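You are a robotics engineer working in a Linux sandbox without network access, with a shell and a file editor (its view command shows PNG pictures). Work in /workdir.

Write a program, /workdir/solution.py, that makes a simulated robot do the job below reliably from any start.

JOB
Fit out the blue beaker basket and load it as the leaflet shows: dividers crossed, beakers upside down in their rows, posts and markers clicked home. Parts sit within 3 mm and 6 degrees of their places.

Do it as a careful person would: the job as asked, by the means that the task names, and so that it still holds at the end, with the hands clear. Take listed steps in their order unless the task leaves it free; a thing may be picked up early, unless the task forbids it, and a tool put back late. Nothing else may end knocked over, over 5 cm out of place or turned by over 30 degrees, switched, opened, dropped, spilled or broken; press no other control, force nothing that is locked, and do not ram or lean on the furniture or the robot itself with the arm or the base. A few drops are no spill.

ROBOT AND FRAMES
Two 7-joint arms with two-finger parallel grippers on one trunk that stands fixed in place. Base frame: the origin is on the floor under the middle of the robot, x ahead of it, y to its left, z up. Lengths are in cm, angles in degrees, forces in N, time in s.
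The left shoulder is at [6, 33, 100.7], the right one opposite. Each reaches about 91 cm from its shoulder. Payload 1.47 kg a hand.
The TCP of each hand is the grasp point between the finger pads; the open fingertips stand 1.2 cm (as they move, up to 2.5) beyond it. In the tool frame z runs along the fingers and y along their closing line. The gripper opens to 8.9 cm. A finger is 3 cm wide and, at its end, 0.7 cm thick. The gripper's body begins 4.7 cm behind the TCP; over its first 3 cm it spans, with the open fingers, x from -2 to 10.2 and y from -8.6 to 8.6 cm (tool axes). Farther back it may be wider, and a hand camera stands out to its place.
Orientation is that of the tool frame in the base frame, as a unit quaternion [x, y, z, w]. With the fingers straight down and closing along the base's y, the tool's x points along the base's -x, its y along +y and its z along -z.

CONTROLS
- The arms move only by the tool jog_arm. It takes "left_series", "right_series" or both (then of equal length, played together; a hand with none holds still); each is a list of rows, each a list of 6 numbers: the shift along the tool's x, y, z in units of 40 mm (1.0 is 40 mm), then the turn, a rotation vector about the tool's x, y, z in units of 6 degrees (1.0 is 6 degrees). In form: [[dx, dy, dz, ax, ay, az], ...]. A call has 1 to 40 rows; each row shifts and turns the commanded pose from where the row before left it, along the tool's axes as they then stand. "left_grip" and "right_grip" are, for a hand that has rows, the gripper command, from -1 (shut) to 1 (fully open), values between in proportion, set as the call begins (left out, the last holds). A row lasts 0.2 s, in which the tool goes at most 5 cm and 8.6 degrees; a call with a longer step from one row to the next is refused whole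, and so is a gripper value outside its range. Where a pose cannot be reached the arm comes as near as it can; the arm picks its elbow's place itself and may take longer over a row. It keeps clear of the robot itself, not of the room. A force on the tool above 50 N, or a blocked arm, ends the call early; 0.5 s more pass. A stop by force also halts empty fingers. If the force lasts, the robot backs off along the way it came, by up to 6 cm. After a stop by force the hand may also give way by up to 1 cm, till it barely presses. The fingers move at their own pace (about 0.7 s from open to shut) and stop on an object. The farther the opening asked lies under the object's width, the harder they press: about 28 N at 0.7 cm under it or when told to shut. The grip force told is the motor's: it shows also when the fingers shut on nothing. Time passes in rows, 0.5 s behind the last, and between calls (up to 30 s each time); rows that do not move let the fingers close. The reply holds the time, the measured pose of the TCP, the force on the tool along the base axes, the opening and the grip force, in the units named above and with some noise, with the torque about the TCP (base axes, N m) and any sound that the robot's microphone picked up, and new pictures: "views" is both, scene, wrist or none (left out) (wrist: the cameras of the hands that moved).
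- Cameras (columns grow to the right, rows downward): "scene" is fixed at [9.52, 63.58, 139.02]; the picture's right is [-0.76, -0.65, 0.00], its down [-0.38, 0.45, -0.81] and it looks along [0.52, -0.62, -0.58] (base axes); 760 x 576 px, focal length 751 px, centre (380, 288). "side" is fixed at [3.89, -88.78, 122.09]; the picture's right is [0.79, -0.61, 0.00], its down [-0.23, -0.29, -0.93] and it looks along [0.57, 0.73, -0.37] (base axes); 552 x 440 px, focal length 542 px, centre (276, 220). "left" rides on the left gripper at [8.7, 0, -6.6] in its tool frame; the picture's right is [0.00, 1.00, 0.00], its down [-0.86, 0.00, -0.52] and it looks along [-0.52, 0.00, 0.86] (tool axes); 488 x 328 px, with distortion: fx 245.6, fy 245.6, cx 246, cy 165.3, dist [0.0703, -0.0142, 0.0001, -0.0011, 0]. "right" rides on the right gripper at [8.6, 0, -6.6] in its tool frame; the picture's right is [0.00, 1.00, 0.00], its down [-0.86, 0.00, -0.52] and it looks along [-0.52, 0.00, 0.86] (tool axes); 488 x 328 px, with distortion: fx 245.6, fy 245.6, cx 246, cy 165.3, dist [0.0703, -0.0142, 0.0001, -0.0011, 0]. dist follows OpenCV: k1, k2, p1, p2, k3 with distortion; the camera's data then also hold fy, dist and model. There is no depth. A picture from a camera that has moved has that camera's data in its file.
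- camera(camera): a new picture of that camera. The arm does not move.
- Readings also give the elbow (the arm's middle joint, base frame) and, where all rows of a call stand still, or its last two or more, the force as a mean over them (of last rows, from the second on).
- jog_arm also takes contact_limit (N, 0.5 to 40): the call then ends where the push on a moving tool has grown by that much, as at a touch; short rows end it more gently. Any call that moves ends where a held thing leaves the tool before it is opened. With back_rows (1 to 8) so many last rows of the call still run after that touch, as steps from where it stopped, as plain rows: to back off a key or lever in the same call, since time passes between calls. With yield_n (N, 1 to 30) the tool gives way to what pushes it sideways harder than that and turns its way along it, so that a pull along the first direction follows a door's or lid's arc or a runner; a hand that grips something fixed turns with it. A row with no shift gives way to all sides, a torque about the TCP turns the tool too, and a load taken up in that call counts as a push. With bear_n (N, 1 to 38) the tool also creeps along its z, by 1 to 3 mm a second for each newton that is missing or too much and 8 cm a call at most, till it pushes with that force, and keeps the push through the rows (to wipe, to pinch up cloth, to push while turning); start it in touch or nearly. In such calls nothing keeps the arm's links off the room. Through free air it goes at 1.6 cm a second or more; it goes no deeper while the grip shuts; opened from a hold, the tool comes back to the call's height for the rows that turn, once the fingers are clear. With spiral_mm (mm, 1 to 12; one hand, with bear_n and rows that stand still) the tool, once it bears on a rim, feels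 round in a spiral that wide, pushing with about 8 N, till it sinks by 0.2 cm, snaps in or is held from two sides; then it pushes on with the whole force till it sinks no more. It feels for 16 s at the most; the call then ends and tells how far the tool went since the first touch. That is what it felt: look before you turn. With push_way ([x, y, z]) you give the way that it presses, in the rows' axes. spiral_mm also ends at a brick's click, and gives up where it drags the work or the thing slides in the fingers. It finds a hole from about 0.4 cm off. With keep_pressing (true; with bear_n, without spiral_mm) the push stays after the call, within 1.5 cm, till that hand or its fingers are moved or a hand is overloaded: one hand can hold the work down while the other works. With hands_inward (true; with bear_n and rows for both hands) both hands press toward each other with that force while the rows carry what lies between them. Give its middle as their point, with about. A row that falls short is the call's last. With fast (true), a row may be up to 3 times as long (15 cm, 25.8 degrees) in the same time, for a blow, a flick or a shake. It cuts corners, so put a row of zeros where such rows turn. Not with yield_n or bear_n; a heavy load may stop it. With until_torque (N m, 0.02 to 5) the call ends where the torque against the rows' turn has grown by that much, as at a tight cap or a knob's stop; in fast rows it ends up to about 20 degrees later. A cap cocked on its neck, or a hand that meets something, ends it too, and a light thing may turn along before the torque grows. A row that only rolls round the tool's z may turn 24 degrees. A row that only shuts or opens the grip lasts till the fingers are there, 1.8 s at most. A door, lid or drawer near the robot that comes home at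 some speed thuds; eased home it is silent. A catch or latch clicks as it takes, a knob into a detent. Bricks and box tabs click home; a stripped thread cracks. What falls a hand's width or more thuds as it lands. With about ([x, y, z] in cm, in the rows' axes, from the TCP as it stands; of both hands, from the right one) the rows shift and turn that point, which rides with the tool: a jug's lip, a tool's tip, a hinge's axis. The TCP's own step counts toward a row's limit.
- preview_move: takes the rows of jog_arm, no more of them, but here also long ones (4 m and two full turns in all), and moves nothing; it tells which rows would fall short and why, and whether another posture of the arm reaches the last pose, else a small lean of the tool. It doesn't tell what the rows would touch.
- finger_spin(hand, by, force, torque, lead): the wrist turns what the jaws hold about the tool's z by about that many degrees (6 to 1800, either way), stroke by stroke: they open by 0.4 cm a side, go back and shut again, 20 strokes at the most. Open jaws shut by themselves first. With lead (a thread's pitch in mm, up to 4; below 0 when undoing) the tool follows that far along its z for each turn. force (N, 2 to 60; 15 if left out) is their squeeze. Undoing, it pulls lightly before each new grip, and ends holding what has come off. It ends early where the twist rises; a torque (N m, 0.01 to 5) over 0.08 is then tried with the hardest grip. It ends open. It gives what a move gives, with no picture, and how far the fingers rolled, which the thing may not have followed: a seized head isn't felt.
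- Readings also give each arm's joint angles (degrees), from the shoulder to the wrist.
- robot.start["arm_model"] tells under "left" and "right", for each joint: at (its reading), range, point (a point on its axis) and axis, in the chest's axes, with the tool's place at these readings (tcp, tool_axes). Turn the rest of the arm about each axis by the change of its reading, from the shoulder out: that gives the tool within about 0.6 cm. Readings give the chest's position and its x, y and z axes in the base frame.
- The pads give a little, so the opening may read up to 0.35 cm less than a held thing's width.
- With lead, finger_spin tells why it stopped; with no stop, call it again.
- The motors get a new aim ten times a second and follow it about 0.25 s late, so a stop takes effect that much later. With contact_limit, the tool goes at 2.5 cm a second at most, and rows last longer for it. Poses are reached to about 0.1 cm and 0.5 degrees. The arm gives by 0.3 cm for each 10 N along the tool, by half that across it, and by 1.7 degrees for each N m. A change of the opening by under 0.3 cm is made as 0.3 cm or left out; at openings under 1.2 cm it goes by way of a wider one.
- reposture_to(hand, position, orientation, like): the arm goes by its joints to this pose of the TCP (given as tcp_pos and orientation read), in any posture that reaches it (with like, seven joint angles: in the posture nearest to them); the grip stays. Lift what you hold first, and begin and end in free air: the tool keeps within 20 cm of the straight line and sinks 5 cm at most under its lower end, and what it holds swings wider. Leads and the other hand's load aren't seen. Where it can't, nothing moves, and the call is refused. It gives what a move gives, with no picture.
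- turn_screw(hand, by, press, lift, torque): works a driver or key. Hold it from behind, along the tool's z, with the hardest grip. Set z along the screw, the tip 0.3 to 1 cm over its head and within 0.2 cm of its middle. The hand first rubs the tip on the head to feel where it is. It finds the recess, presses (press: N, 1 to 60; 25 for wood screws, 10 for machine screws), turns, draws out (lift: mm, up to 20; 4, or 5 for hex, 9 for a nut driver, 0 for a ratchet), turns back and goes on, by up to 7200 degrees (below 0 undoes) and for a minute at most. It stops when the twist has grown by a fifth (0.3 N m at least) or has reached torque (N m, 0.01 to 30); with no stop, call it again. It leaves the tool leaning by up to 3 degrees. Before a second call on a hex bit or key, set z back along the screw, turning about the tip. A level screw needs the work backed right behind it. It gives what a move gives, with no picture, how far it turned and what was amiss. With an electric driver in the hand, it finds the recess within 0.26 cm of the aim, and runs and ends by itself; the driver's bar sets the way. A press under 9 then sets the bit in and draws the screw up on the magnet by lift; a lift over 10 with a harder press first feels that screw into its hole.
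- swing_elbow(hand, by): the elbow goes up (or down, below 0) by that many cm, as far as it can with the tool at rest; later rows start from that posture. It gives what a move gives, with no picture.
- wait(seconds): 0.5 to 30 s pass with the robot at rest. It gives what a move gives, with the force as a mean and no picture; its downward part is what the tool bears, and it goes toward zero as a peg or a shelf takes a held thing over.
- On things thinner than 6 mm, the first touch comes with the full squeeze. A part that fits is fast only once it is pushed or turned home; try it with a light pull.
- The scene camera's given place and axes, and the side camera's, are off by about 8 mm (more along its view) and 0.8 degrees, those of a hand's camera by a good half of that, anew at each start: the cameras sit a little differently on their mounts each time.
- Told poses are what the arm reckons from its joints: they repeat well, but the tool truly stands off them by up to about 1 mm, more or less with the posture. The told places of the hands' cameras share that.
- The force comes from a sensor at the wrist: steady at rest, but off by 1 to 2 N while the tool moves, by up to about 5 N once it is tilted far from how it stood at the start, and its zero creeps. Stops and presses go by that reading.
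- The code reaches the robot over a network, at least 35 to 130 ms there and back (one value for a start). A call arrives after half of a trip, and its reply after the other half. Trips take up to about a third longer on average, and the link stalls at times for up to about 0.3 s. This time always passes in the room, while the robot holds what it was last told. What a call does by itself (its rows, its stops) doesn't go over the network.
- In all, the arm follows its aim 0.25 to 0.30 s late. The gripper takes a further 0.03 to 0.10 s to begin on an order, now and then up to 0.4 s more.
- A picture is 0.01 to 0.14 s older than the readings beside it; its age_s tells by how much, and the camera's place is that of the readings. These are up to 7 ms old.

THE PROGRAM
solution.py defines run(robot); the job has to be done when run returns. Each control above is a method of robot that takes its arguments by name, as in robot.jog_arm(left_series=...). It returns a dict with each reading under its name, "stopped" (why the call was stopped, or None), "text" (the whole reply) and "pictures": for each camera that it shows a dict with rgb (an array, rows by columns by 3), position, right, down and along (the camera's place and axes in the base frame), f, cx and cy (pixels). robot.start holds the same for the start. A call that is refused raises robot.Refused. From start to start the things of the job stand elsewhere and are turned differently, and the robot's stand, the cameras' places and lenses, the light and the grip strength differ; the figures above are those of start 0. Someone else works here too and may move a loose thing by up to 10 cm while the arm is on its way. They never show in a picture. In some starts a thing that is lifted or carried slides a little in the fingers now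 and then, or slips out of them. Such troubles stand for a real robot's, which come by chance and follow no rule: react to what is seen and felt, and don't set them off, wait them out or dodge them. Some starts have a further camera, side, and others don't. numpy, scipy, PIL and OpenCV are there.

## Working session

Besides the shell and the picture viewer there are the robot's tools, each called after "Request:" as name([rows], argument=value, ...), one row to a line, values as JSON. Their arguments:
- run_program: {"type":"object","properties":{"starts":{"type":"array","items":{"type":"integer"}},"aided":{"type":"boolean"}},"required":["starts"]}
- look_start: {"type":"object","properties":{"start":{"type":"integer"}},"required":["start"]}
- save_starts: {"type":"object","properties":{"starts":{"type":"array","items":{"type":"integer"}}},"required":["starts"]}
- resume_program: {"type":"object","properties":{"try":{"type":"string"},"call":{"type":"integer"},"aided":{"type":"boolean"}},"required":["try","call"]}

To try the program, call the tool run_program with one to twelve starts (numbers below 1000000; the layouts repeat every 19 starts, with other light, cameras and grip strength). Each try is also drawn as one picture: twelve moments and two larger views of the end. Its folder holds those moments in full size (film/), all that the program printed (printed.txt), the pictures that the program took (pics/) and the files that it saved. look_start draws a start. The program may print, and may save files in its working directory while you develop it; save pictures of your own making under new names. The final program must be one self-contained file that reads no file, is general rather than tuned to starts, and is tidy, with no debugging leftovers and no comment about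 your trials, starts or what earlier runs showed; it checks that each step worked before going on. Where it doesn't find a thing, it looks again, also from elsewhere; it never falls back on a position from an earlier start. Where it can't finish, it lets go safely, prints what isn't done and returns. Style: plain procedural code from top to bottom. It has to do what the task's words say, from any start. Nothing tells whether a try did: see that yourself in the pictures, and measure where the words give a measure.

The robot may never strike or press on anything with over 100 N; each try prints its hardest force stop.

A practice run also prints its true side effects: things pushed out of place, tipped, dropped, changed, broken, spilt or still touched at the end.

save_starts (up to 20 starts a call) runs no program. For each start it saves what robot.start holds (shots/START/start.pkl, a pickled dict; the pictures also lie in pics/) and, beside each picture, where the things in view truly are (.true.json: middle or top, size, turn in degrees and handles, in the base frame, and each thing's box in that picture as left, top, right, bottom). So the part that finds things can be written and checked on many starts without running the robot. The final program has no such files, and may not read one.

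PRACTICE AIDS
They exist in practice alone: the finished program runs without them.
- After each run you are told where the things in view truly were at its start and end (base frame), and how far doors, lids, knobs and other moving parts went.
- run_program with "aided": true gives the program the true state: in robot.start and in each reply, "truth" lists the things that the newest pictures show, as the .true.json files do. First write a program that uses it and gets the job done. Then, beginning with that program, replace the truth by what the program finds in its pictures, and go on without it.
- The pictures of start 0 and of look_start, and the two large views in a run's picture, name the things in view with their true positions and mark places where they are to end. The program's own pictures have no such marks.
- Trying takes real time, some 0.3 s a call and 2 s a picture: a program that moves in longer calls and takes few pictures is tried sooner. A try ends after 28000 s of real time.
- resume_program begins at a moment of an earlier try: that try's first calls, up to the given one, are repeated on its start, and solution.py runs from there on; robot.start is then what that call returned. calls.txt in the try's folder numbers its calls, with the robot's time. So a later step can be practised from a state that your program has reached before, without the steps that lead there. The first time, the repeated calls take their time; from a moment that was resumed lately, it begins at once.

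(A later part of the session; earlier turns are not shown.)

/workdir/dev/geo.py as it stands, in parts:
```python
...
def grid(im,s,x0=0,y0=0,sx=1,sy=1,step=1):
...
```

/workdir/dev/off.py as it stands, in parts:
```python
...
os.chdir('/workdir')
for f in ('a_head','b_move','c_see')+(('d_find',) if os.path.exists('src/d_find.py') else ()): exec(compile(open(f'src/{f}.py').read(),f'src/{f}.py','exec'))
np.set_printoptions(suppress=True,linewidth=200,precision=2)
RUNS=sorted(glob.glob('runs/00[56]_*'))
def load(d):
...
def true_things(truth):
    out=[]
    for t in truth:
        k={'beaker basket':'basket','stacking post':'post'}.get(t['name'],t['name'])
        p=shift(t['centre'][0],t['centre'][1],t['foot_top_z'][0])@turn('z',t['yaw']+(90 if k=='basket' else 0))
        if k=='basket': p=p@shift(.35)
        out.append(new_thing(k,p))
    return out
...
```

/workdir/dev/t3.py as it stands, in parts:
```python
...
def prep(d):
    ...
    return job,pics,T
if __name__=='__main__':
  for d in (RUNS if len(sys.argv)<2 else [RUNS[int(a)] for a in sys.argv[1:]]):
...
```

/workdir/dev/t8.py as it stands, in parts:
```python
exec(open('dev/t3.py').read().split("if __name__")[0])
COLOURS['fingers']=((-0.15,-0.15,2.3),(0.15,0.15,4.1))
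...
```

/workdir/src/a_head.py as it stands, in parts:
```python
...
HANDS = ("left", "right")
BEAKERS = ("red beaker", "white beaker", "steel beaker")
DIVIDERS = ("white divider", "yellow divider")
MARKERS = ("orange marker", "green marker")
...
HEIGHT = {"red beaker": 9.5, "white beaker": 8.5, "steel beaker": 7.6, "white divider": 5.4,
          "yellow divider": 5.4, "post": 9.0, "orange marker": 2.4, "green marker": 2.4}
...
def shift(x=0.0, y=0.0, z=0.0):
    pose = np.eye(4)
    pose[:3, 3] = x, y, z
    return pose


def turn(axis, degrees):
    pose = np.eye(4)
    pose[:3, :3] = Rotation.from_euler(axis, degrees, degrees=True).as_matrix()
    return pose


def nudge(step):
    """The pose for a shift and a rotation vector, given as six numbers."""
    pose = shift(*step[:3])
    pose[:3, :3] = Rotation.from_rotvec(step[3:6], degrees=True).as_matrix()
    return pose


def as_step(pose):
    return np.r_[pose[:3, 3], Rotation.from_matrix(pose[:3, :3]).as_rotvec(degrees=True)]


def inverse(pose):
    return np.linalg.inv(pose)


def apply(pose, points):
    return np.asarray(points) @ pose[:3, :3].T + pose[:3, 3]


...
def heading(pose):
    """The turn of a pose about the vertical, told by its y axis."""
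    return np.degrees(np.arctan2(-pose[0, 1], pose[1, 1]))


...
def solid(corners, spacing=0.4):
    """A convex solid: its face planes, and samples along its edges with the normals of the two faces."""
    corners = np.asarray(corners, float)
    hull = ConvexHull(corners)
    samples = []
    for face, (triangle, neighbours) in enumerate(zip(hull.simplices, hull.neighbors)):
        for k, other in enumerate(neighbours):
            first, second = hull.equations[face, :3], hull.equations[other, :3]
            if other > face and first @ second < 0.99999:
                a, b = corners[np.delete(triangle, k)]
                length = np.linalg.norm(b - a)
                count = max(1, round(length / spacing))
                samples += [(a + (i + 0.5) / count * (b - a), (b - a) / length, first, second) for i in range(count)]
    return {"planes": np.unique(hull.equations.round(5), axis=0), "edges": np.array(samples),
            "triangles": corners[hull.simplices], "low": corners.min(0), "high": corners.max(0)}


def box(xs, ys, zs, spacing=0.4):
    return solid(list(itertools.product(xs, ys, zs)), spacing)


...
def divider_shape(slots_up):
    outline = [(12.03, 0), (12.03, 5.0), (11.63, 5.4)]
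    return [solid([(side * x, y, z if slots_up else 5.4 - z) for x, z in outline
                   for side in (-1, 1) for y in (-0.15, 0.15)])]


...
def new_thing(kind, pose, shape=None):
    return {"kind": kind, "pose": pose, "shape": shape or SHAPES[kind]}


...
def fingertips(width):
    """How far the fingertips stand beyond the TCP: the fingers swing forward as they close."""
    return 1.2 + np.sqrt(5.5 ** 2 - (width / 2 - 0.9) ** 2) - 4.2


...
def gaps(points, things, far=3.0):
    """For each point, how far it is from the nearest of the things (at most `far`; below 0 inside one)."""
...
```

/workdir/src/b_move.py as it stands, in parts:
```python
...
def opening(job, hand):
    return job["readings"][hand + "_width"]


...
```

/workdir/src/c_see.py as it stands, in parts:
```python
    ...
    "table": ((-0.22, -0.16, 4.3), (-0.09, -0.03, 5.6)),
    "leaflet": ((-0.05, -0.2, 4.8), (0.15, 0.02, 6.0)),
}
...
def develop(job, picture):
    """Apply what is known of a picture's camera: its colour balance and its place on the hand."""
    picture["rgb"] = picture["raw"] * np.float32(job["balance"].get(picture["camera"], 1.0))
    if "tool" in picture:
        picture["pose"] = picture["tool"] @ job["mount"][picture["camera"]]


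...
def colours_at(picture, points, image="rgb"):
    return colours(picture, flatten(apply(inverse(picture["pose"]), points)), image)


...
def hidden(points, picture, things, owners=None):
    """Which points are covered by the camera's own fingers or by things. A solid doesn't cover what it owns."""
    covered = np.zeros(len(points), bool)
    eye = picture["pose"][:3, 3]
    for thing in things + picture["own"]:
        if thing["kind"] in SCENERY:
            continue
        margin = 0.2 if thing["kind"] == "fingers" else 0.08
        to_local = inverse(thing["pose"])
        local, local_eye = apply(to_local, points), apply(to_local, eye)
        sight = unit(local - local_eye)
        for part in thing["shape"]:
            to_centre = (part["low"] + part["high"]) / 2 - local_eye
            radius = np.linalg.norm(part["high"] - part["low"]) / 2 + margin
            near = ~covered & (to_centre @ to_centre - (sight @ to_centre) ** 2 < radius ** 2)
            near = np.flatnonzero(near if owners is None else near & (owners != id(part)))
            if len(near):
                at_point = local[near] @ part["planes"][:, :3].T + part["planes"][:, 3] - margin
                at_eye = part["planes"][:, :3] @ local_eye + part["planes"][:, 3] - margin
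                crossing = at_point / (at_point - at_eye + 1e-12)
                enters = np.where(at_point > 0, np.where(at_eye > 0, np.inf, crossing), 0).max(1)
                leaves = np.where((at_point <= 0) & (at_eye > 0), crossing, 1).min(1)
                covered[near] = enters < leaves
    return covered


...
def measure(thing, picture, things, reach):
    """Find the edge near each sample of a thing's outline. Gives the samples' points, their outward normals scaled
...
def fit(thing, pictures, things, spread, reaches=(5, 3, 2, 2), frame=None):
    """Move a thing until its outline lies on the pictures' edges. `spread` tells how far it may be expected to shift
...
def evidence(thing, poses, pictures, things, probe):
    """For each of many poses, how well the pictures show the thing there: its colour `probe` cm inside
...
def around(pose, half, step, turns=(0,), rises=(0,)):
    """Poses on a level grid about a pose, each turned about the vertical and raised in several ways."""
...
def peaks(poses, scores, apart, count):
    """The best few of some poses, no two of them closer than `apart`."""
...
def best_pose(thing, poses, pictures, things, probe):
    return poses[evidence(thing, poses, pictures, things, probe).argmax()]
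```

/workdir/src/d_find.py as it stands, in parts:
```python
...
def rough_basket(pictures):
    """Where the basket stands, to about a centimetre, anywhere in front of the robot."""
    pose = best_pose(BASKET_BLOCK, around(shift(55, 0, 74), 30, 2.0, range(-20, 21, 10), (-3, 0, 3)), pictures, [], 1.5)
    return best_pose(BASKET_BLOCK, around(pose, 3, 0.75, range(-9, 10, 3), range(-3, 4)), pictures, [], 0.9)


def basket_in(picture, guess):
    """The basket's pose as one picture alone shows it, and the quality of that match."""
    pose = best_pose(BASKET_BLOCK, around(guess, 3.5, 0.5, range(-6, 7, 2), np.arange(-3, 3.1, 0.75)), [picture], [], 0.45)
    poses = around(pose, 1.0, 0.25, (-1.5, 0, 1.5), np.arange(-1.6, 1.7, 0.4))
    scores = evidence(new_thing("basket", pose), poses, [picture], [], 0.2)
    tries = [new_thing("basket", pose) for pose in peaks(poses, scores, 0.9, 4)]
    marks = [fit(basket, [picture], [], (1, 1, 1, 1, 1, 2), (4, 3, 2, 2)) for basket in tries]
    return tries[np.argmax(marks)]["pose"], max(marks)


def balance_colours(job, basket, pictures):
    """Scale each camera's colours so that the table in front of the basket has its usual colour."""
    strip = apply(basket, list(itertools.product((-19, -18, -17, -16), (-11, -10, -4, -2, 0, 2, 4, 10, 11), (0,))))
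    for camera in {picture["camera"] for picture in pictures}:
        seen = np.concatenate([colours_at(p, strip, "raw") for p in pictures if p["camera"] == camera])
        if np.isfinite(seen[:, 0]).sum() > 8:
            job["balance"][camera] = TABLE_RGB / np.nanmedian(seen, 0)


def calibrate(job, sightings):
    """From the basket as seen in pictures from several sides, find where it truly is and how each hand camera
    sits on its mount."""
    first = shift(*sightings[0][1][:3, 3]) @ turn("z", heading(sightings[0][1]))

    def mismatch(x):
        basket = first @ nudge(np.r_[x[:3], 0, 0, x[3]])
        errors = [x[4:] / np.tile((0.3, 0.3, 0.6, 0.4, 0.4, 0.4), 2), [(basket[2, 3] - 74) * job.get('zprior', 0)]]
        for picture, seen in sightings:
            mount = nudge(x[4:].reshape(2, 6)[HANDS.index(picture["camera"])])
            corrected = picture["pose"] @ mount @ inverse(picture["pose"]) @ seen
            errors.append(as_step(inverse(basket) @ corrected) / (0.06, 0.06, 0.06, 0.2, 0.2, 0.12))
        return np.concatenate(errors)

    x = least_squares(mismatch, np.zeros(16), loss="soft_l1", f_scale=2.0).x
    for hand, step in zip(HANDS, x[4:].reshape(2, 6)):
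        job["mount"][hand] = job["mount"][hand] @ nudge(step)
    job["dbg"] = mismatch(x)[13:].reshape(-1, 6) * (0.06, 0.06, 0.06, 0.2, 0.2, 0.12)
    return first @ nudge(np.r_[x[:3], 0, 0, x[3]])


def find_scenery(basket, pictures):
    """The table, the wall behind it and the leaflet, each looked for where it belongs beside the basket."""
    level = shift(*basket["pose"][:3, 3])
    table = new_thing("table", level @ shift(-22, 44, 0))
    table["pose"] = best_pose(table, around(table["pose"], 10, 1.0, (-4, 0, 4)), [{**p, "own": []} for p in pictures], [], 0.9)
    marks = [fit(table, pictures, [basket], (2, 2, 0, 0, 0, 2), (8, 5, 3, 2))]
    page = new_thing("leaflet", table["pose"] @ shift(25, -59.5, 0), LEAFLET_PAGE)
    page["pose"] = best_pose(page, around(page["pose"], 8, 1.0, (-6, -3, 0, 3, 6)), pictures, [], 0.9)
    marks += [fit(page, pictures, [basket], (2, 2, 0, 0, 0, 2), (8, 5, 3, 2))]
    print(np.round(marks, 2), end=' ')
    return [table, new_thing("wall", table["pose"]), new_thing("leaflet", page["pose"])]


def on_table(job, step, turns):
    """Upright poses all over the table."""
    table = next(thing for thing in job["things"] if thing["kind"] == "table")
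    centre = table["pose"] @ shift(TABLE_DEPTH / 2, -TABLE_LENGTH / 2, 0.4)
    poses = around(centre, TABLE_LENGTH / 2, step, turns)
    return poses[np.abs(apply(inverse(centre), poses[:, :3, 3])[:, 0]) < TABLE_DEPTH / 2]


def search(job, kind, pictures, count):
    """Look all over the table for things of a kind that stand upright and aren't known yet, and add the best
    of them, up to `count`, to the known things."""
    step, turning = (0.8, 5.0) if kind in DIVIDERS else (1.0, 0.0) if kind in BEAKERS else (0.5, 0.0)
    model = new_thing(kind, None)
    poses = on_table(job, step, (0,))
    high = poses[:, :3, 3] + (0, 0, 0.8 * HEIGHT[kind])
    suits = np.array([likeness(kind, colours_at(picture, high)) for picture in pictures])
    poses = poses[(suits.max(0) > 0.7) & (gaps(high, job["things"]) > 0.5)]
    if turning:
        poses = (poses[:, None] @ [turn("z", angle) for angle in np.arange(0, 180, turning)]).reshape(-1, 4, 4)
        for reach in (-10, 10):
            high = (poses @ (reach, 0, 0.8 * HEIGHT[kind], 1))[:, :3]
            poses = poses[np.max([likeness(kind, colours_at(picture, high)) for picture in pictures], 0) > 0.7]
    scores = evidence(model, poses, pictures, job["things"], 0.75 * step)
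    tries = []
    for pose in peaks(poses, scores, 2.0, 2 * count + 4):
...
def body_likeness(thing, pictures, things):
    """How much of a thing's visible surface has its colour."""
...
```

View /workdir/v/a.png

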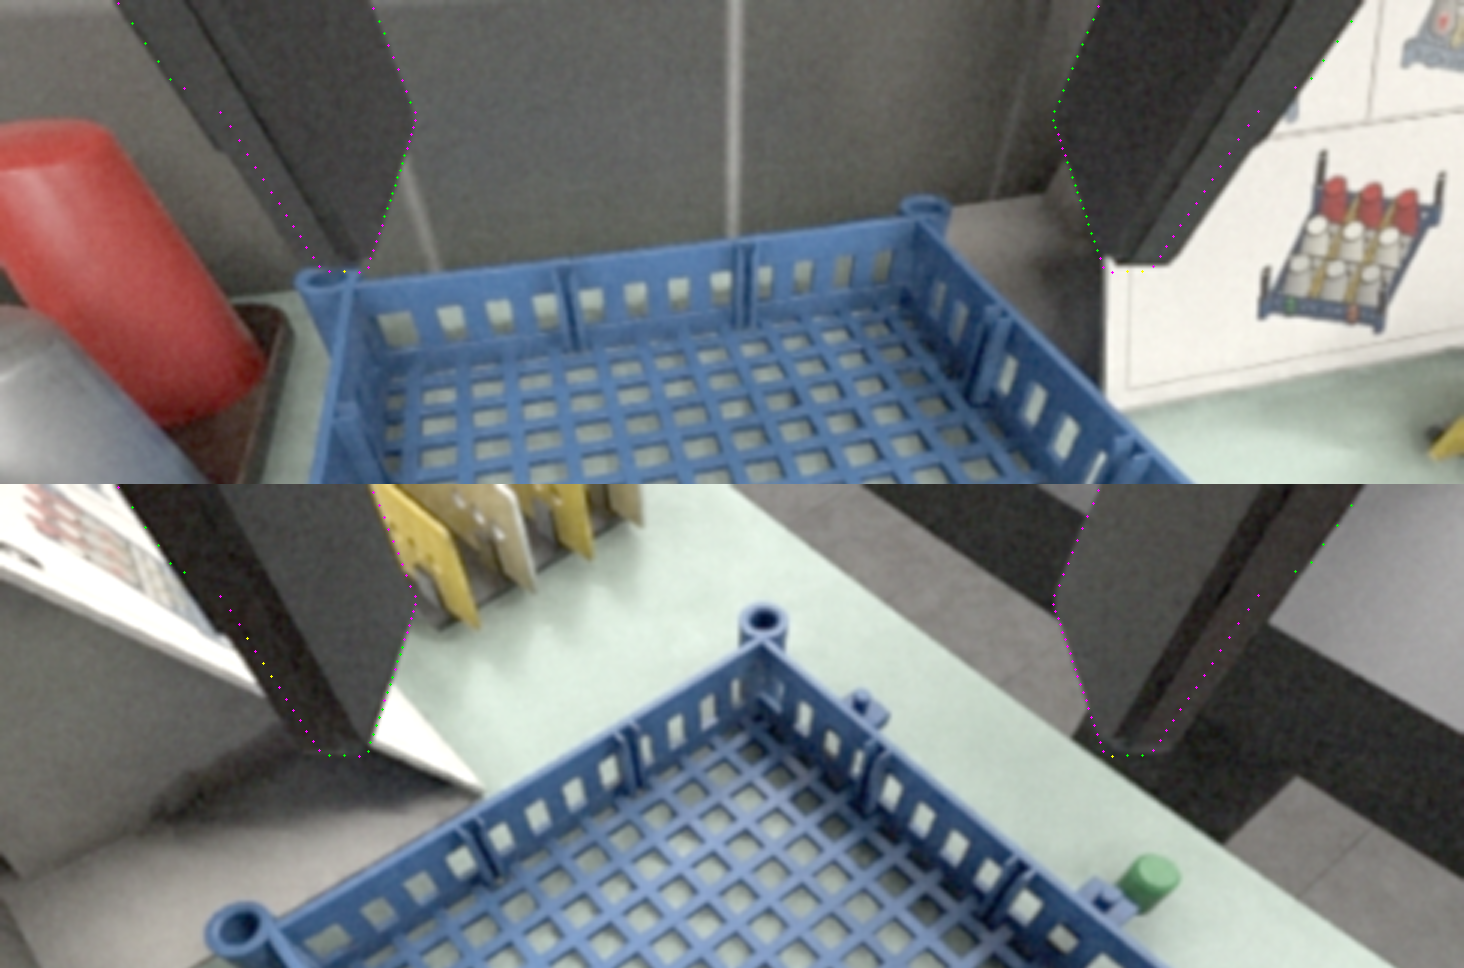

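```bash
cd /workdir && cat > dev/t9.py <<'EOF'
exec(open('dev/t3.py').read().split("if __name__")[0])
sys.path.insert(0,'dev'); from geo import grid
S=100; A=[];Bm=[]
for d in RUNS:
    job,pics,T=prep(d)
    for h in HANDS:
        ps=[p for p in pics if p['camera']==h]
        p={**ps[0],'pose':job['mount'][h],'rgb':np.mean([q['rgb'] for q in ps],0)}
        for side in (-1,1):
            y,z=np.meshgrid(3.5+(np.arange(3*S)+.5)/S,-3.5+(np.arange(6*S)+.5)/S)
            A.append(colours_at(p,np.stack([0*y+1.5,side*y,z],-1).reshape(-1,3)).reshape(y.shape+(3,)))
            x,z=np.meshgrid(-2.5+(np.arange(5*S)+.5)/S,-3.5+(np.arange(6*S)+.5)/S)
            Bm.append(colours_at(p,np.stack([x,0*x+side*4.44,z],-1).reshape(-1,3)).reshape(x.shape+(3,)))
f=lambda L:np.clip(np.nan_to_num(np.nanmean(L,0))*2.2,0,255).astype(np.uint8)
cv2.imwrite('v/a.png',np.hstack([grid(f(A[0::2]),S,3.5,-3.5,step=.5),grid(f(A[1::2]),S,3.5,-3.5,step=.5),grid(f(Bm),S,-2.5,-3.5,step=.5)])[...,::-1])
a=f(A)[...,1].astype(float); b=f(Bm)[...,1].astype(float)
def edge(v,x0,lo,hi,sg): 
    g=sg*np.gradient(cv2.GaussianBlur(v[None],(0,0),4)[0]); k=int((lo-x0)*S); return round(x0+(k+g[k:int((hi-x0)*S)].argmax()+.5)/S,2)
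print('outer y',[(z,edge(a[int((z+3.5)*S)],3.5,4.8,6,1)) for z in (-2.5,-2,-1.5,-1,-.75,-.5,-.25,0,.25,.5,.75)])
print('tip z at y',[(y,edge(a[:,int((y-3.5)*S)],-3.5,0.5,2,1)) for y in (4.5,4.6,4.7,4.8,4.9,5.0)])
print('tip z at x',[(x,edge(b[:,int((x+2.5)*S)],-3.5,0.5,2,1)) for x in (-1.3,-1,-.5,0,.5,1,1.3)])
print('far x',[(z,edge(b[int((z+3.5)*S)],-2.5,-2.4,-1,-1)) for z in (-2,-1.5,-1,-.5,0,.5,.8)])
EOF
python dev/t9.py 2>/dev/null
```

```text
outer y [(-2.5, np.float64(5.32)), (-2, np.float64(5.32)), (-1.5, np.float64(5.32)), (-1, np.float64(5.32)), (-0.75, np.float64(5.32)), (-0.5, np.float64(5.22)), (-0.25, np.float64(5.2)), (0, np.float64(5.2)), (0.25, np.float64(5.2)), (0.5, np.float64(5.2)), (0.75, np.float64(5.2))]
tip z at y [(4.5, np.float64(0.88)), (4.6, np.float64(0.96)), (4.7, np.float64(1.0)), (4.8, np.float64(1.0)), (4.9, np.float64(1.01)), (5.0, np.float64(1.01))]
tip z at x [(-1.3, np.float64(0.96)), (-1, np.float64(0.97)), (-0.5, np.float64(0.97)), (0, np.float64(0.97)), (0.5, np.float64(0.96)), (1, np.float64(0.96)), (1.3, np.float64(0.95))]
far x [(-2, np.float64(-1.58)), (-1.5, np.float64(-1.42)), (-1, np.float64(-1.4)), (-0.5, np.float64(-1.4)), (0, np.float64(-1.42)), (0.5, np.float64(-1.38)), (0.8, np.float64(-1.38))]
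```

View /workdir/v/a.png

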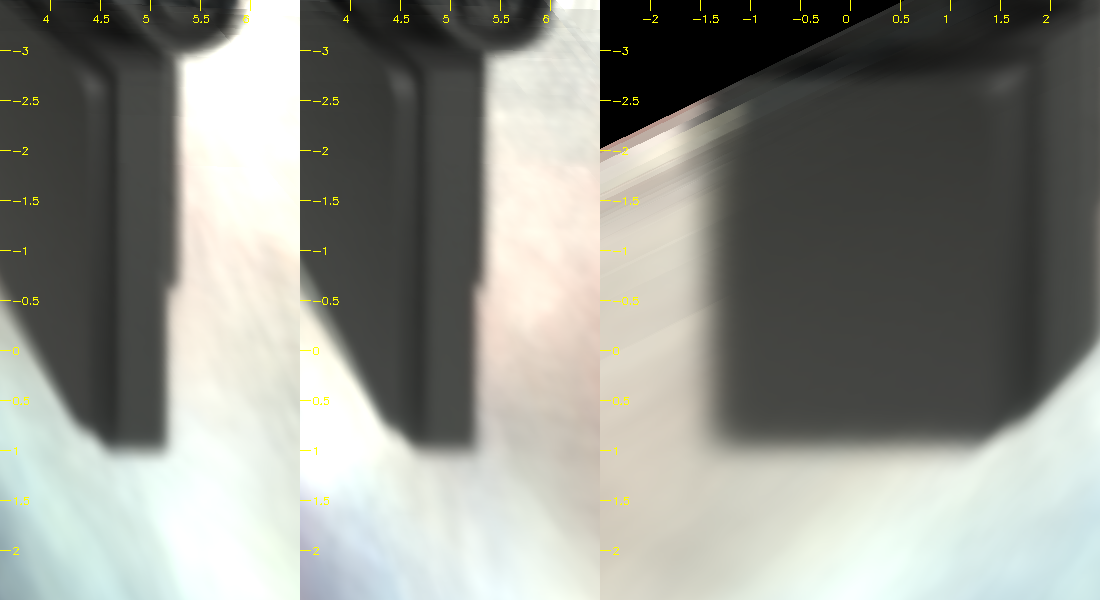

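```bash
cd /workdir && python - <<'EOF'
s=open('src/d_find.py').read()
a=s.index('def calibrate('); b=s.index('def find_scenery')
s=s[:a]+'''def seat_camera(job, hand, pictures):
    """Find where a hand's camera sits by the open fingertips, which show at the same place in all its pictures."""
    pad = opening(job, hand) / 2
    tips = new_thing("fingers", np.eye(4), [box((-1.4, 1.5), (side * pad, side * (pad + thick)), zs, 0.15) for side in (-1, 1)
                                            for thick, zs in ((0.76, (-0.6, 0.98)), (0.88, (-2.2, -0.6)))])
    views = [{**picture, "pose": job["mount"][hand], "own": []} for picture in pictures]
    tips["pose"] = best_pose(tips, around(np.eye(4), 1.4, 0.2, (0,), np.arange(-1.8, 1.9, 0.2)), views, [], 0.2)
    match = fit(tips, views, [], (1, 1, 1, 0, 0, 0), (6, 3, 2, 2))
    job["mount"][hand] = inverse(tips["pose"]) @ job["mount"][hand]
    return match


def calibrate(job, sightings):
    """From the basket as it appears in pictures from several sides, find its true pose, and how each hand
    camera is turned about the fingertips."""
    first = shift(*sightings[0][1][:3, 3]) @ turn("z", heading(sightings[0][1]))

    def mismatch(x):
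        basket = first @ nudge(np.r_[x[:3], 0, 0, x[3]])
        errors = [x[4:] / np.tile((0.03, 0.02, 0.03, 0.4, 0.4, 0.4), 2)]
        for picture, seen in sightings:
            step = nudge(x[4:].reshape(2, 6)[HANDS.index(picture["camera"])])
            corrected = picture["tool"] @ step @ inverse(picture["tool"]) @ seen
            errors.append(as_step(inverse(basket) @ corrected) / (0.06, 0.06, 0.06, 0.12, 0.12, 0.1))
        return np.concatenate(errors)

    x = least_squares(mismatch, np.zeros(16), loss="soft_l1", f_scale=2.0).x
    for hand, step in zip(HANDS, x[4:].reshape(2, 6)):
        job["mount"][hand] = nudge(step) @ job["mount"][hand]
    job["dbg"] = mismatch(x)[12:].reshape(-1, 6) * (0.06, 0.06, 0.06, 0.12, 0.12, 0.1)
    return first @ nudge(np.r_[x[:3], 0, 0, x[3]])


'''+s[b:]
a=s.index('def basket_in('); b=s.index('def balance_colours')
s=s[:a]+'''def basket_in(picture, guess):
    """The basket's pose as one picture alone shows it, and the quality of that match."""
    poses = around(guess, 3.0, 0.25, range(-4, 5, 2), (-1.5, -1, -0.5, 0, 0.5, 1, 1.5))
    scores = evidence(new_thing("basket", guess), poses, [picture], [], 0.2)
    tries = [new_thing("basket", pose) for pose in [guess] + peaks(poses, scores, 0.9, 6)]
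    marks = [fit(basket, [picture], [], (1, 1, 1, 1, 1, 2), (4, 3, 2, 2)) for basket in tries]
    return tries[np.argmax(marks)]["pose"], max(marks)


'''+s[b:]
s=s.replace('''    table["pose"] = best_pose(table, around(table["pose"], 10, 1.0, (-4, 0, 4)), [{**p, "own": []} for p in pictures], [], 0.9)
    marks = [fit(table, pictures, [basket], (2, 2, 0, 0, 0, 2), (8, 5, 3, 2))]''','''    marks = [fit(table, pictures, [basket], (3, 3, 0, 0, 0, 2), (20, 12, 6, 3, 2))]''')
open('src/d_find.py','w').write(s)
s=open('src/c_see.py').read()
s=s.replace('''    "leaflet": ((-0.05''','''    "fingers": ((-0.15, -0.15, 2.3), (0.15, 0.15, 4.1)),
    "leaflet": ((-0.05''')
s=s.replace('''margin = 0.2 if thing["kind"] == "fingers" else 0.08''','''margin = 0.15 if thing in_own else 0.08'''.replace("thing in_own","any(thing is own for own in picture[\"own\"])"))
open('src/c_see.py','w').write(s)
EOF
cat > dev/t6.py <<'EOF'
exec(open('dev/off.py').read())
for d in RUNS:
    job,pics,truth=load(d); T=true_things(truth); g0=T[0]['pose']; t=time.time()
    g=rough_basket(job['first']); e0=as_step(inverse(g0)@g)[[0,1,2,5]]
    cal=[pics[i] for i in (0,1,2,5,6,7)]
    balance_colours(job,g,cal)
    for p in pics: develop(job,p)
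    m0=dict(job['mount']); S=[]
    fq=[seat_camera(job,h,[p for p in cal if p['camera']==h]) for h in HANDS]
    for p in pics: develop(job,p)
    g,q=basket_in(cal[3],g)
    for p in cal:
        b=new_thing('basket',g); q=fit(b,[p],[],(1,1,1,1,1,2),(6,4,3,2,2))
        S.append((p,b['pose'],q) if q>.75 else (p,)+basket_in(p,g)); print('.' if q>.75 else 'x',end='')
    b=calibrate(job,[(p,s) for p,s,q in S if q>.75]); pickle.dump((job['mount'],job['balance'],b),open('dev/cal2_%s.pkl'%d[9:],'wb'))
    print(d[9:],'%.1fs'%(time.time()-t),e0,np.array(fq),as_step(inverse(g0)@b)[[0,1,2,5]],np.array([q for _,s,q in S]),np.sqrt((job['dbg']**2).mean(0)))
EOF
python dev/t6.py
```

```text
......start11 3.3s [-0.15  0.5  -1.   -3.  ] [0.7  0.71] [-0.05  0.02 -0.01  0.04] [0.92 0.92 0.84 0.94 0.92 0.89] [0.02 0.04 0.02 0.09 0.11 0.03]
......start18 3.2s [ 1.35  0.2  -1.    0.  ] [0.63 0.64] [ 0.01 -0.02 -0.04 -0.31] [0.94 0.94 0.86 0.9  0.91 0.81] [0.02 0.03 0.03 0.09 0.05 0.05]
......start1 3.0s [-0.9 -0.5  0.   0. ] [0.73 0.68] [-0.04  0.   -0.    0.04] [0.89 0.91 0.79 0.95 0.92 0.88] [0.07 0.03 0.02 0.09 0.05 0.03]
......start10 3.0s [ 0.35 -1.5  -1.    0.  ] [0.76 0.73] [-0.11  0.14  0.03  0.06] [0.94 0.93 0.88 0.93 0.94 0.91] [0.08 0.02 0.05 0.06 0.07 0.05]
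......start12 3.1s [0.85 0.25 0.   0.  ] [0.64 0.75] [-0.    0.05  0.03  0.  ] [0.92 0.91 0.8  0.93 0.92 0.89] [0.04 0.05 0.04 0.05 0.04 0.05]
......start13 3.0s [-0.4   0.75  0.   -3.  ] [0.62 0.68] [-0.07  0.01  0.01  0.01] [0.93 0.92 0.85 0.92 0.92 0.9 ] [0.03 0.03 0.03 0.05 0.05 0.03]
......start16 3.1s [ 0.85  0.   -1.    0.  ] [0.63 0.79] [-0.05 -0.   -0.04  0.01] [0.92 0.92 0.82 0.91 0.9  0.82] [0.02 0.02 0.02 0.04 0.07 0.05]
......start17 3.2s [-0.4  -0.25  0.    0.  ] [0.68 0.68] [-0.07 -0.03  0.09 -0.11] [0.93 0.91 0.8  0.93 0.93 0.92] [0.03 0.07 0.07 0.06 0.06 0.04]
......start5 3.2s [-0.64  0.36  0.   -1.  ] [0.73 0.67] [-0.01  0.01  0.02 -0.08] [0.92 0.93 0.82 0.93 0.92 0.86] [0.02 0.03 0.02 0.07 0.04 0.02]
......start6 3.2s [-0.35  0.35  1.    0.  ] [0.71 0.83] [-0.06  0.01  0.02 -0.1 ] [0.92 0.93 0.84 0.9  0.9  0.84] [0.03 0.02 0.05 0.06 0.03 0.03]
```

```bash
cd /workdir && python dev/t3.py 2>&1 | cut -c1-200
```

```text
start11 [0.56 0.58] [-21.83  43.97  -0.11] [  3.04 -15.71  -0.02] [ 24.97 -59.63   0.09] 0.2s
   red beake 1.1s [-0.1 -0.   0.2] [-0.1 -0.   0.2] [0.  0.  0.1] | 0.85/0.98 0.84/0.98 0.81/0.96 0.81/0.96
   white bea 1.2s [-0.  -0.   0.2] [-0.  -0.   0.2] [-0.  -0.   0.2] | 0.79/0.95 0.79/0.95 0.79/0.95 0.75/0.96
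   steel bea 1.3s [-0.   0.   0.2] [-0.   0.   0.2] [-0.   0.   0.1] | 0.85/0.99 0.85/0.99 0.76/0.95 0.75/0.96
   post 1.8s [-0.  -8.3 -0.5] [-0.1  0.2 -0.1] [-0.1 -4.1 -0.1] [-0.1  0.2 -0.1] | 0.77/0.98 0.71/0.99 0.70/0.99 0.61/0.98 0.36/0.85
   yellow di 0.7s [-0. -0.  0.] [-0.1 -0.   0.2] | 0.78/0.83 0.71/0.82 0.57/0.84
   white div 6.2s [-0.   0.   0.2] [-0.3 -1.5  0.2] | 0.86/0.97 0.72/0.97 0.67/0.96
   orange ma 0.2s [-19.   40.7  -0.2] | 0.76/0.78
   green mar 0.3s [-10.2  24.7   0.1] | 0.62/0.86
start18 [0.54 0.64] [-21.01  43.14   0.03] [  3.8  -16.59   0.26] [ 24.78 -59.75   0.23] 0.2s
   red beake 1.1s [-0.1 -0.   0.2] [-0.1 -0.   0.2] [-0.  -0.1  0.3] | 0.76/0.95 0.76/0.95 0.77/0.93 0.77/0.93
   white bea 1.2s [-0.1  0.   0.2] [-0.1  0.   0.2] [ 0.  -0.1  0.2] | 0.81/0.97 0.81/0.97 0.71/0.93 0.71/0.93
   steel bea 1.4s [-0.1 -0.1  0.2] [ 0.  -0.   0.2] [-0.  -0.1  0.3] | 0.78/0.98 0.78/0.95 0.68/0.92 0.60/0.85
   post 1.9s [-0. -0. -0.] [ 0.  -4.2 -0.2] [-0. -0.  0.] [ 0.  -8.4 -0.5] | 0.70/0.99 0.68/0.98 0.63/0.98 0.63/0.95 0.43/0.94
   yellow di 1.1s [-0. -0. -0.] [-0. -0. -0.] | 0.80/0.87 0.80/0.87 0.79/0.86
   white div 8.4s [-0.  0. -0.] [ 0.1 -1.7 -0. ] | 0.85/0.90 0.72/0.89 0.56/0.98
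   orange ma 0.2s [-17.8  35.6  -0.2] | 0.80/0.79
   green mar 0.4s [-18.3   5.5   0.1] | 0.79/0.85 0.08/0.11
start1 [0.58 0.65] [-21.67  44.05  -0.22] [  2.65 -16.33  -0.79] [ 24.56 -60.28  -0.57] 0.2s
   red beake 1.2s [-0.   0.   0.2] [-0.   0.   0.2] [-0.  -0.   0.2] | 0.85/0.98 0.85/0.98 0.75/0.95 0.75/0.95
   white bea 1.3s [ 0.  -0.   0.3] [-0.  -0.1  0.2] [-0.  -0.1  0.2] | 0.71/0.91 0.69/0.88 0.69/0.88 0.62/0.84
   steel bea 1.5s [ 0.1 -0.   0.1] [ 0.1 -0.   0.1] [ 0.1 -0.   0.1] | 0.81/0.97 0.81/0.97 0.81/0.97 0.70/0.92
   post 2.0s [ 0.  -4.1  0. ] [ 0.  -8.4  0. ] [-0.   0.1 -0. ] [-0.   0.1 -0.1] | 0.79/0.99 0.77/0.98 0.74/0.99 0.60/0.99 0.39/0.91
   yellow di 0.8s [-0.1  0.1  0.2] [ 0.   0.  -0.3] | 0.74/0.86 0.58/0.72 0.58/0.72
   white div 5.9s [-0.1  0.   0.2] [10.4 -2.   0. ] | 0.79/0.81 0.55/0.98 0.52/0.99
   orange ma 0.2s [-19.    1.8   0.4] | 0.59/0.55
   green mar 0.3s [-20.1  25.3  -0.1] | 0.89/0.89 0.27/0.37
start10 [0.55 0.63] [-21.76  43.81  -0.15] [  3.07 -15.73  -0.08] [ 24.98 -59.48   0.06] 0.2s
   red beake 1.2s [-0.   0.1  0.2] [-0.   0.1  0.2] [-0.1  0.1  0.1] | 0.78/0.97 0.78/0.97 0.78/0.93 0.77/0.93
   white bea 1.3s [-0.1  0.1  0.2] [-0.1  0.1  0.2] [-0.   0.2  0. ] | 0.74/0.96 0.74/0.96 0.65/0.88 0.65/0.88
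   steel bea 1.5s [-0.1  0.1  0.2] [-0.1  0.1  0.2] [-0.   0.1  0.1] | 0.80/0.99 0.80/0.99 0.75/0.92 0.65/0.95
   post 1.9s [-0.1 -4.  -0. ] [-0.1  0.2 -0.1] [-0.2 -8.3 -0.6] [-0.1  0.1 -0.8] | 0.76/0.98 0.74/0.98 0.75/0.95 0.59/0.95 0.40/0.97
   yellow di 0.8s [-0.1  0.1  0.2] [-0.   0.1  0.2] | 0.75/0.85 0.72/0.84 0.64/0.84
   white div 8.3s [-0.1  0.1  0.2] [11.6 -6.  -0. ] | 0.77/0.83 0.56/0.97 0.56/0.96
   orange ma 0.3s [-13.5  20.9   0.6] | 0.83/0.93 0.12/0.18
   green mar 0.4s [-18.1  -0.    0.1] | 0.74/0.80 0.15/0.20
start12 [0.56 0.65] [-21.83  43.87  -0.09] [  3.15 -15.86  -0.17] [ 25.09 -59.69  -0.07] 0.2s
   red beake 1.1s [-0.  -0.   0.2] [-0.  -0.   0.2] [-0.  -0.   0.3] | 0.83/0.97 0.83/0.97 0.83/0.96 0.83/0.96
   white bea 1.2s [-0.  -0.   0.3] [-0.  -0.   0.3] [0.  0.  0.1] | 0.76/0.90 0.76/0.90 0.70/0.92 0.70/0.92
   steel bea 1.4s [ 0.  -0.   0.3] [ 0.  -0.   0.3] [ 0.  -0.   0.3] | 0.84/0.99 0.84/0.99 0.83/0.99 0.72/0.95
   post 1.9s [ 0.7 -8.4  0. ] [ 0.1 -0.  -0. ] [ 0.4 -4.2 -0. ] [0.1 0.1 0.2] | 0.77/0.98 0.75/0.99 0.72/0.99 0.64/0.95 0.38/0.97
   yellow di 1.1s [0.  0.  0.2] [0.  0.  0.2] | 0.79/0.83 0.79/0.83 0.65/0.84
   white div 6.7s [10.5 -0.6  0. ] [10.5 -4.4  0. ] | 0.57/0.95 0.56/0.97 0.54/0.98
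   orange ma 0.3s [-20.7  22.8  -0. ] | 0.73/0.69 0.08/0.12
   green mar 0.3s [-14.1 -17.8   0.1] | 0.77/0.80 0.20/0.23
start13 [0.59 0.67] [-21.87  43.96  -0.06] [  2.86 -15.79   0.21] [ 24.78 -59.72   0.26] 0.2s
   red beake 1.3s [-0.  -0.   0.2] [-0.  -0.   0.2] [-0.  -0.   0.2] | 0.81/0.97 0.81/0.97 0.80/0.97 0.76/0.92
   white bea 1.4s [-0.  -0.1  0.3] [-0.  -0.1  0.3] [-0.1 -0.1  0.4] | 0.77/0.94 0.77/0.94 0.66/0.87 0.66/0.87
   steel bea 1.6s [-0.  -0.1  0.3] [-0.  -0.1  0.3] [ 0.  -0.1  0.3] | 0.84/0.99 0.84/0.99 0.74/0.92 0.68/0.95
   post 2.3s [ 1.3 -8.3 -0.3] [ 0.7 -4.2 -0.3] [ 0. -0. -0.] [-0.   0.4  0.2] | 0.70/0.97 0.68/0.99 0.66/0.99 0.50/0.97 0.38/0.90
   yellow di 0.9s [ 0.  -0.1  0. ] [ 0.  -0.1  0. ] | 0.80/0.92 0.80/0.92 0.73/0.81
   white div 7.3s [-0.  -0.   0.2] [-0.1 -1.2  0.2] | 0.82/0.92 0.69/0.90 0.77/0.79
   orange ma 0.2s [-18.9   4.4   0.2] | 0.57/0.65
   green mar 0.5s [-11.1  19.1   0.6] | 0.86/0.92 0.12/0.26
start16 [0.56 0.64] [-21.81  44.02  -0.12] [  2.66 -16.02  -0.05] [ 24.61 -59.98   0.07] 0.2s
   red beake 1.2s [-0.  -0.   0.2] [-0.  -0.   0.2] [-0.  -0.   0.2] | 0.85/0.97 0.85/0.97 0.85/0.97 0.85/0.97
   white bea 1.3s [-0.  -0.   0.3] [-0.  -0.   0.3] [-0.   0.   0.2] | 0.77/0.91 0.76/0.91 0.60/0.84 0.60/0.84
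   steel bea 1.5s [-0.  -0.   0.2] [-0.  -0.   0.2] [-0.   0.   0.2] | 0.82/0.99 0.82/0.99 0.74/0.94 0.65/0.96
   post 2.1s [ 0.  -8.4 -0.6] [-0.  -4.1 -0.1] [-0.   0.1 -0.3] [-0.   0.1 -0.1] | 0.71/0.99 0.70/0.99 0.70/0.99 0.62/0.98 0.39/0.98
   yellow di 1.0s [ 0.  0. -0.] [-0.7 -2.6 -0. ] | 0.83/0.88 0.65/0.88 0.62/0.90
   white div 8.3s [-0.   0.   0.1] [-0.   0.   0.1] | 0.88/0.99 0.88/0.99 0.79/0.87
   orange ma 0.2s [-19.7  10.3   0. ] | 0.69/0.69
   green mar 0.3s [-18.6  20.4   0.1] | 0.76/0.73 0.19/0.29
start17 [0.57 0.65] [-21.82  43.98  -0.11] [  2.77 -15.73   0.25] [ 24.71 -59.66   0.36] 0.2s
   red beake 1.2s [-0.  -0.   0.3] [-0.  -0.   0.3] [-0.  -0.1  0.2] | 0.83/0.98 0.83/0.98 0.82/0.98 0.81/0.91
   white bea 1.2s [ 0.  -0.   0.2] [ 0.1 -0.   0.3] [-0.  -0.   0.3] | 0.66/0.91 0.66/0.91 0.68/0.88 0.68/0.88
   steel bea 1.4s [-0.  -0.2  0.3] [-0.  -0.   0.3] [-0.  -0.2  0.3] | 0.81/0.98 0.71/0.94 0.61/0.96 0.61/0.96
   post 2.1s [ 0.  -4.2  0.1] [-0.1 -8.5  0.1] [ 0. -0.  0.] [ 0.1 -0.  -0.5] | 0.80/0.99 0.76/0.99 0.69/0.98 0.62/0.98 0.47/0.99
   yellow di 1.0s [-0.1 -0.   0.2] [-0.1  0.   0.2] | 0.79/0.83 0.79/0.83 0.56/0.75
   white div 5.6s [-0.1  0.1  0.2] [ 9.7 -3.1 -0. ] | 0.80/0.83 0.54/0.99 0.62/0.84
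   orange ma 0.3s [-18.5  20.1   0.2] | 0.57/0.71
   green mar 0.3s [19.2  8.1 -0. ] | 0.89/0.97
start5 [0.56 0.6 ] [-20.32  43.6   -0.17] [  4.25 -16.77  -0.02] [ 24.76 -60.3    0.15] 0.2s
   red beake 1.3s [ 0.1 -0.1  0.1] [ 0.1 -0.1  0.2] [ 0.1 -0.1  0.2] | 0.76/0.96 0.76/0.96 0.76/0.96 0.78/0.89
   white bea 1.3s [ 0.1 -0.1  0.2] [ 0.  -0.1  0.2] [ 0.  -0.2  0.3] | 0.71/0.86 0.71/0.86 0.56/0.84 0.56/0.84
   steel bea 1.6s [ 0.1 -0.1  0.2] [ 0.1 -0.1  0.3] [ 0.  -0.1  0.3] | 0.83/0.98 0.74/0.95 0.63/0.94 0.34/0.95
   post 2.4s [-0.  -4.2  0.1] [ 0.1 -0.  -0.2] [-0.1 -8.4 -0.6] [ 0.2  0.  -0.1] | 0.74/0.99 0.70/0.99 0.65/0.99 0.59/0.99 0.34/0.74
   yellow di 1.0s [-0.1 -0.1  0.3] [ 0.3 -1.7  0.3] | 0.80/0.82 0.68/0.82 0.56/0.74
   white div 6.1s [-0.  -0.   0.3] [10.1 -0.8 -0.1] | 0.75/0.73 0.57/0.96 0.56/0.95
   orange ma 0.3s [-19.   15.2  -0. ] | 0.64/0.59 0.11/0.12
   green mar 0.3s [-17.7  23.1   0.1] | 0.84/0.82
start6 [0.52 0.65] [-23.08  42.96  -0.02] [  1.63 -16.61   0.39] [ 24.73 -59.56   0.41] 0.2s
   red beake 1.3s [-0.1 -0.   0.4] [-0.1 -0.   0.4] [-0.2 -0.   0.5] | 0.81/0.97 0.81/0.97 0.76/0.98 0.79/0.94
   white bea 1.3s [-0.1 -0.1  0.3] [-0.1 -0.1  0.3] [-0.1 -0.   0.2] | 0.69/0.89 0.69/0.89 0.64/0.88 0.64/0.88
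   steel bea 1.6s [-0.1 -0.   0.3] [-0.1 -0.   0.3] [-0.  -0.1  0.3] | 0.77/0.97 0.77/0.97 0.72/0.92 0.65/0.96
   post 2.1s [-0.3 -4.2 -0.3] [-0.  -0.1 -0.1] [-0.6 -8.4 -0.3] [-0.1 -0.   0. ] | 0.74/0.99 0.70/0.99 0.66/0.99 0.57/0.98 0.42/0.96
   yellow di 1.0s [-0. -0. -0.] [-0.  -0.1  0. ] | 0.78/0.82 0.69/0.84 0.71/0.82
   white div 7.1s [-0. -0.  0.] [ 8.8  1.4 -0. ] | 0.81/0.86 0.57/0.98 0.55/0.96
   orange ma 0.3s [-16.9  20.6   0.7] | 0.85/0.86 0.12/0.16
   green mar 0.3s [-17.7   7.4   0.1] | 0.71/0.72 0.12/0.17
```

```bash
cd /workdir && python - <<'EOF'
s=open('src/a_head.py').read()
s=s.replace("count = max(1, round(length / spacing))","count = max(1, round(np.linalg.norm((b - a) / spacing)))")
s=s.replace("for side in (-1, 1) for y in (-0.15, 0.15)])]","for side in (-1, 1) for y in (-0.15, 0.15)], np.array([0.6, 1.0, 0.15]))]")
open('src/a_head.py','w').write(s)
s=open('src/d_find.py').read()
s=s.replace('''(gaps(high, job["things"]) > 0.5)]''','''(gaps(poses[:, :3, 3] + (0, 0, 0.8), solids) > (2.0 if turning else 0.5))]''')
s=s.replace('''    poses = on_table(job, step, (0,))
''','''    poses = on_table(job, step, (0,))
    solids = [thing for thing in job["things"] if thing["kind"] not in SCENERY]
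''')
open('src/d_find.py','w').write(s)
EOF
cat > dev/t10.py <<'EOF'
exec(open('dev/t3.py').read().split("if __name__")[0])
import collections
D=collections.defaultdict(list); C=collections.defaultdict(list)
for d in RUNS:
    job,pics,T=prep(d); TH=[new_thing(k,p) for k,p,_ in pickle.load(open('dev/things_%s.pkl'%d[9:],'rb')) if 'divider' not in k]+[t for t in T if 'divider' in t['kind']]
    z0=TH[0]['pose'][2,3]
    for t in TH[4:]:
        k=t['kind']; z=t['pose'][2,3]-z0
        t['pose'][2,3]=z0+(0.4 if k in BEAKERS else 0.6 if k not in MARKERS or z>.4 else 0)
        fit(t,pics,TH,(1,1,0,0,0,1 if k in DIVIDERS else 0),(3,2,2))
        body_likeness(t,pics,TH); C[k].append(t['dbg'])
        P,N,o,g=map(np.concatenate,zip(*[measure(t,p,TH,3) for p in pics])); s=np.linalg.norm(N,axis=1)
        L=apply(inverse(t['pose']),P); n=(N/s[:,None])@t['pose'][:3,:3]
        D[k].append(np.c_[L,n,o/s,g,s])
for k,v in D.items():
    v=np.concatenate(v); v=v[v[:,7]>.35]; print(k); H=HEIGHT[k]
    side=abs(v[:,5])<.25
    if k in DIVIDERS: side=abs(v[:,0])>12
    print('   side',[(round(z,1),round(float(np.median(v[m,6])),2),int(m.sum())) for z in np.linspace(0,H,9)[:-1] for m in [side&(v[:,2]>=z)&(v[:,2]<z+H/8)] if m.sum()>10])
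    for nm,sel in (('top',v[:,2]>H-.3),('bot',v[:,2]<.05)):
        print('   ',nm,[(a,round(float(np.median(v[m,6])),2),int(m.sum())) for a in (.25,.4,.55,.7,.85) for m in [sel&(abs(v[:,5])>a)&(abs(v[:,5])<a+.15)] if m.sum()>10])
    c=np.concatenate(C[k]); print('    tint',np.percentile(c,10,0),np.percentile(c,50,0),np.percentile(c,90,0))
EOF
python dev/t10.py | sed 's/np.float64//g'
```

```text
red beaker
   side [((0.0), -0.03, 727), ((1.2), 0.0, 247), ((2.4), 0.01, 264), ((3.6), 0.01, 254), ((4.8), 0.0, 257), ((5.9), 0.02, 245), ((7.1), 0.01, 245), ((8.3), 0.02, 242)]
    top [(0.25, 0.04, 63), (0.4, 0.05, 87), (0.55, 0.06, 138), (0.7, 0.03, 64), (0.85, 0.15, 23)]
    bot [(0.25, 0.01, 220), (0.4, -0.0, 183), (0.55, -0.07, 120), (0.7, -0.07, 149), (0.85, -0.0, 58)]
    tint [ 0.95 -0.16  3.97] [ 1.14 -0.12  4.36] [ 1.21 -0.09  4.65]
white beaker
   side [((0.0), -0.01, 1078), ((1.1), 0.01, 285), ((2.1), 0.02, 436), ((3.2), 0.02, 339), ((4.2), 0.02, 448), ((5.3), 0.03, 433), ((6.4), 0.03, 333), ((7.4), 0.02, 582)]
    top [(0.25, 0.06, 125), (0.4, 0.07, 136), (0.55, 0.08, 210), (0.7, 0.05, 72)]
    bot [(0.25, -0.02, 190), (0.4, 0.01, 177), (0.55, -0.03, 125), (0.7, -0.01, 70)]
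    tint [-0.01 -0.07  4.61] [ 0.   -0.05  5.17] [ 0.05 -0.04  5.43]
steel beaker
   side [((0.0), 0.0, 1661), ((1.0), 0.02, 383), ((1.9), 0.03, 479), ((2.8), 0.04, 378), ((3.8), 0.05, 390), ((4.8), 0.04, 410), ((5.7), 0.03, 541), ((6.6), 0.04, 454)]
    top [(0.25, 0.06, 283), (0.4, 0.07, 320), (0.55, 0.1, 198), (0.7, 0.06, 102), (0.85, 0.11, 19)]
    bot [(0.25, -0.0, 546), (0.4, -0.02, 365), (0.55, -0.03, 421), (0.7, -0.06, 296)]
    tint [-0.05 -0.07  4.06] [ 0.   -0.05  4.55] [ 0.21 -0.02  5.04]
post
   side [((0.0), -0.07, 763), ((1.1), 0.1, 133), ((2.2), -0.03, 995), ((3.4), -0.05, 769), ((4.5), -0.05, 575), ((5.6), -0.05, 731), ((6.8), -0.04, 683), ((7.9), -0.0, 736)]
    top [(0.25, 0.01, 211), (0.4, 0.0, 256), (0.55, 0.0, 125)]
    bot [(0.55, 0.34, 13), (0.7, 0.28, 114)]
    tint [-0.07 -0.07  3.41] [-0.03 -0.03  3.8 ] [ 0.01 -0.    4.21]
orange marker
   side [((0.0), -0.02, 275), ((0.3), -0.0, 92), ((0.6), 0.01, 99), ((0.9), 0.01, 111), ((1.2), 0.02, 114), ((1.5), 0.04, 113), ((1.8), 0.02, 114), ((2.1), -0.0, 345)]
    top [(0.25, -0.03, 109), (0.4, -0.03, 118), (0.55, -0.03, 89), (0.7, -0.09, 26)]
    bot [(0.25, -0.02, 67), (0.4, -0.09, 63), (0.55, -0.09, 57), (0.7, -0.07, 23)]
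    tint [ 0.32 -0.71  3.99] [ 0.45 -0.51  4.66] [ 0.54 -0.35  4.96]
green marker
   side [((0.0), 0.0, 420), ((0.3), 0.01, 150), ((0.6), 0.01, 154), ((0.9), 0.02, 158), ((1.2), 0.04, 164), ((1.5), 0.05, 160), ((1.8), 0.05, 157), ((2.1), 0.04, 416)]
    top [(0.25, 0.01, 167), (0.4, -0.01, 108), (0.55, -0.03, 169), (0.7, -0.08, 46), (0.85, -0.07, 11)]
    bot [(0.25, -0.04, 125), (0.4, -0.03, 146), (0.55, -0.04, 128), (0.7, -0.08, 53)]
    tint [-0.7  -0.56  3.84] [-0.56 -0.45  4.36] [-0.4  -0.33  4.73]
yellow divider
   side [((0.0), -0.01, 156), ((0.7), -0.01, 390), ((1.4), -0.0, 583), ((2.0), -0.0, 493), ((2.7), 0.0, 631), ((3.4), 0.0, 520), ((4.1), 0.01, 627), ((4.7), -0.0, 412)]
    top [(0.25, 0.02, 443), (0.4, 0.03, 470), (0.55, 0.04, 204), (0.7, -0.18, 24)]
    bot [(0.25, -0.05, 517), (0.4, -0.01, 288), (0.55, -0.06, 101), (0.7, -0.04, 18)]
    tint [ 0.11 -1.06  4.34] [ 0.15 -0.81  4.7 ] [ 0.18 -0.56  5.02]
white divider
   side [((0.0), -0.04, 536), ((0.7), -0.01, 629), ((1.4), -0.0, 515), ((2.0), -0.0, 649), ((2.7), 0.0, 521), ((3.4), -0.0, 641), ((4.1), 0.0, 490), ((4.7), 0.0, 288)]
    top [(0.25, 0.06, 713), (0.4, 0.06, 461), (0.55, 0.06, 74), (0.7, 0.14, 68)]
    bot [(0.25, -0.02, 503), (0.4, -0.05, 81), (0.55, -0.11, 52), (0.7, -0.14, 25)]
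    tint [-0.01 -0.46  4.36] [ 0.03 -0.1   4.89] [ 0.13 -0.05  5.42]
```

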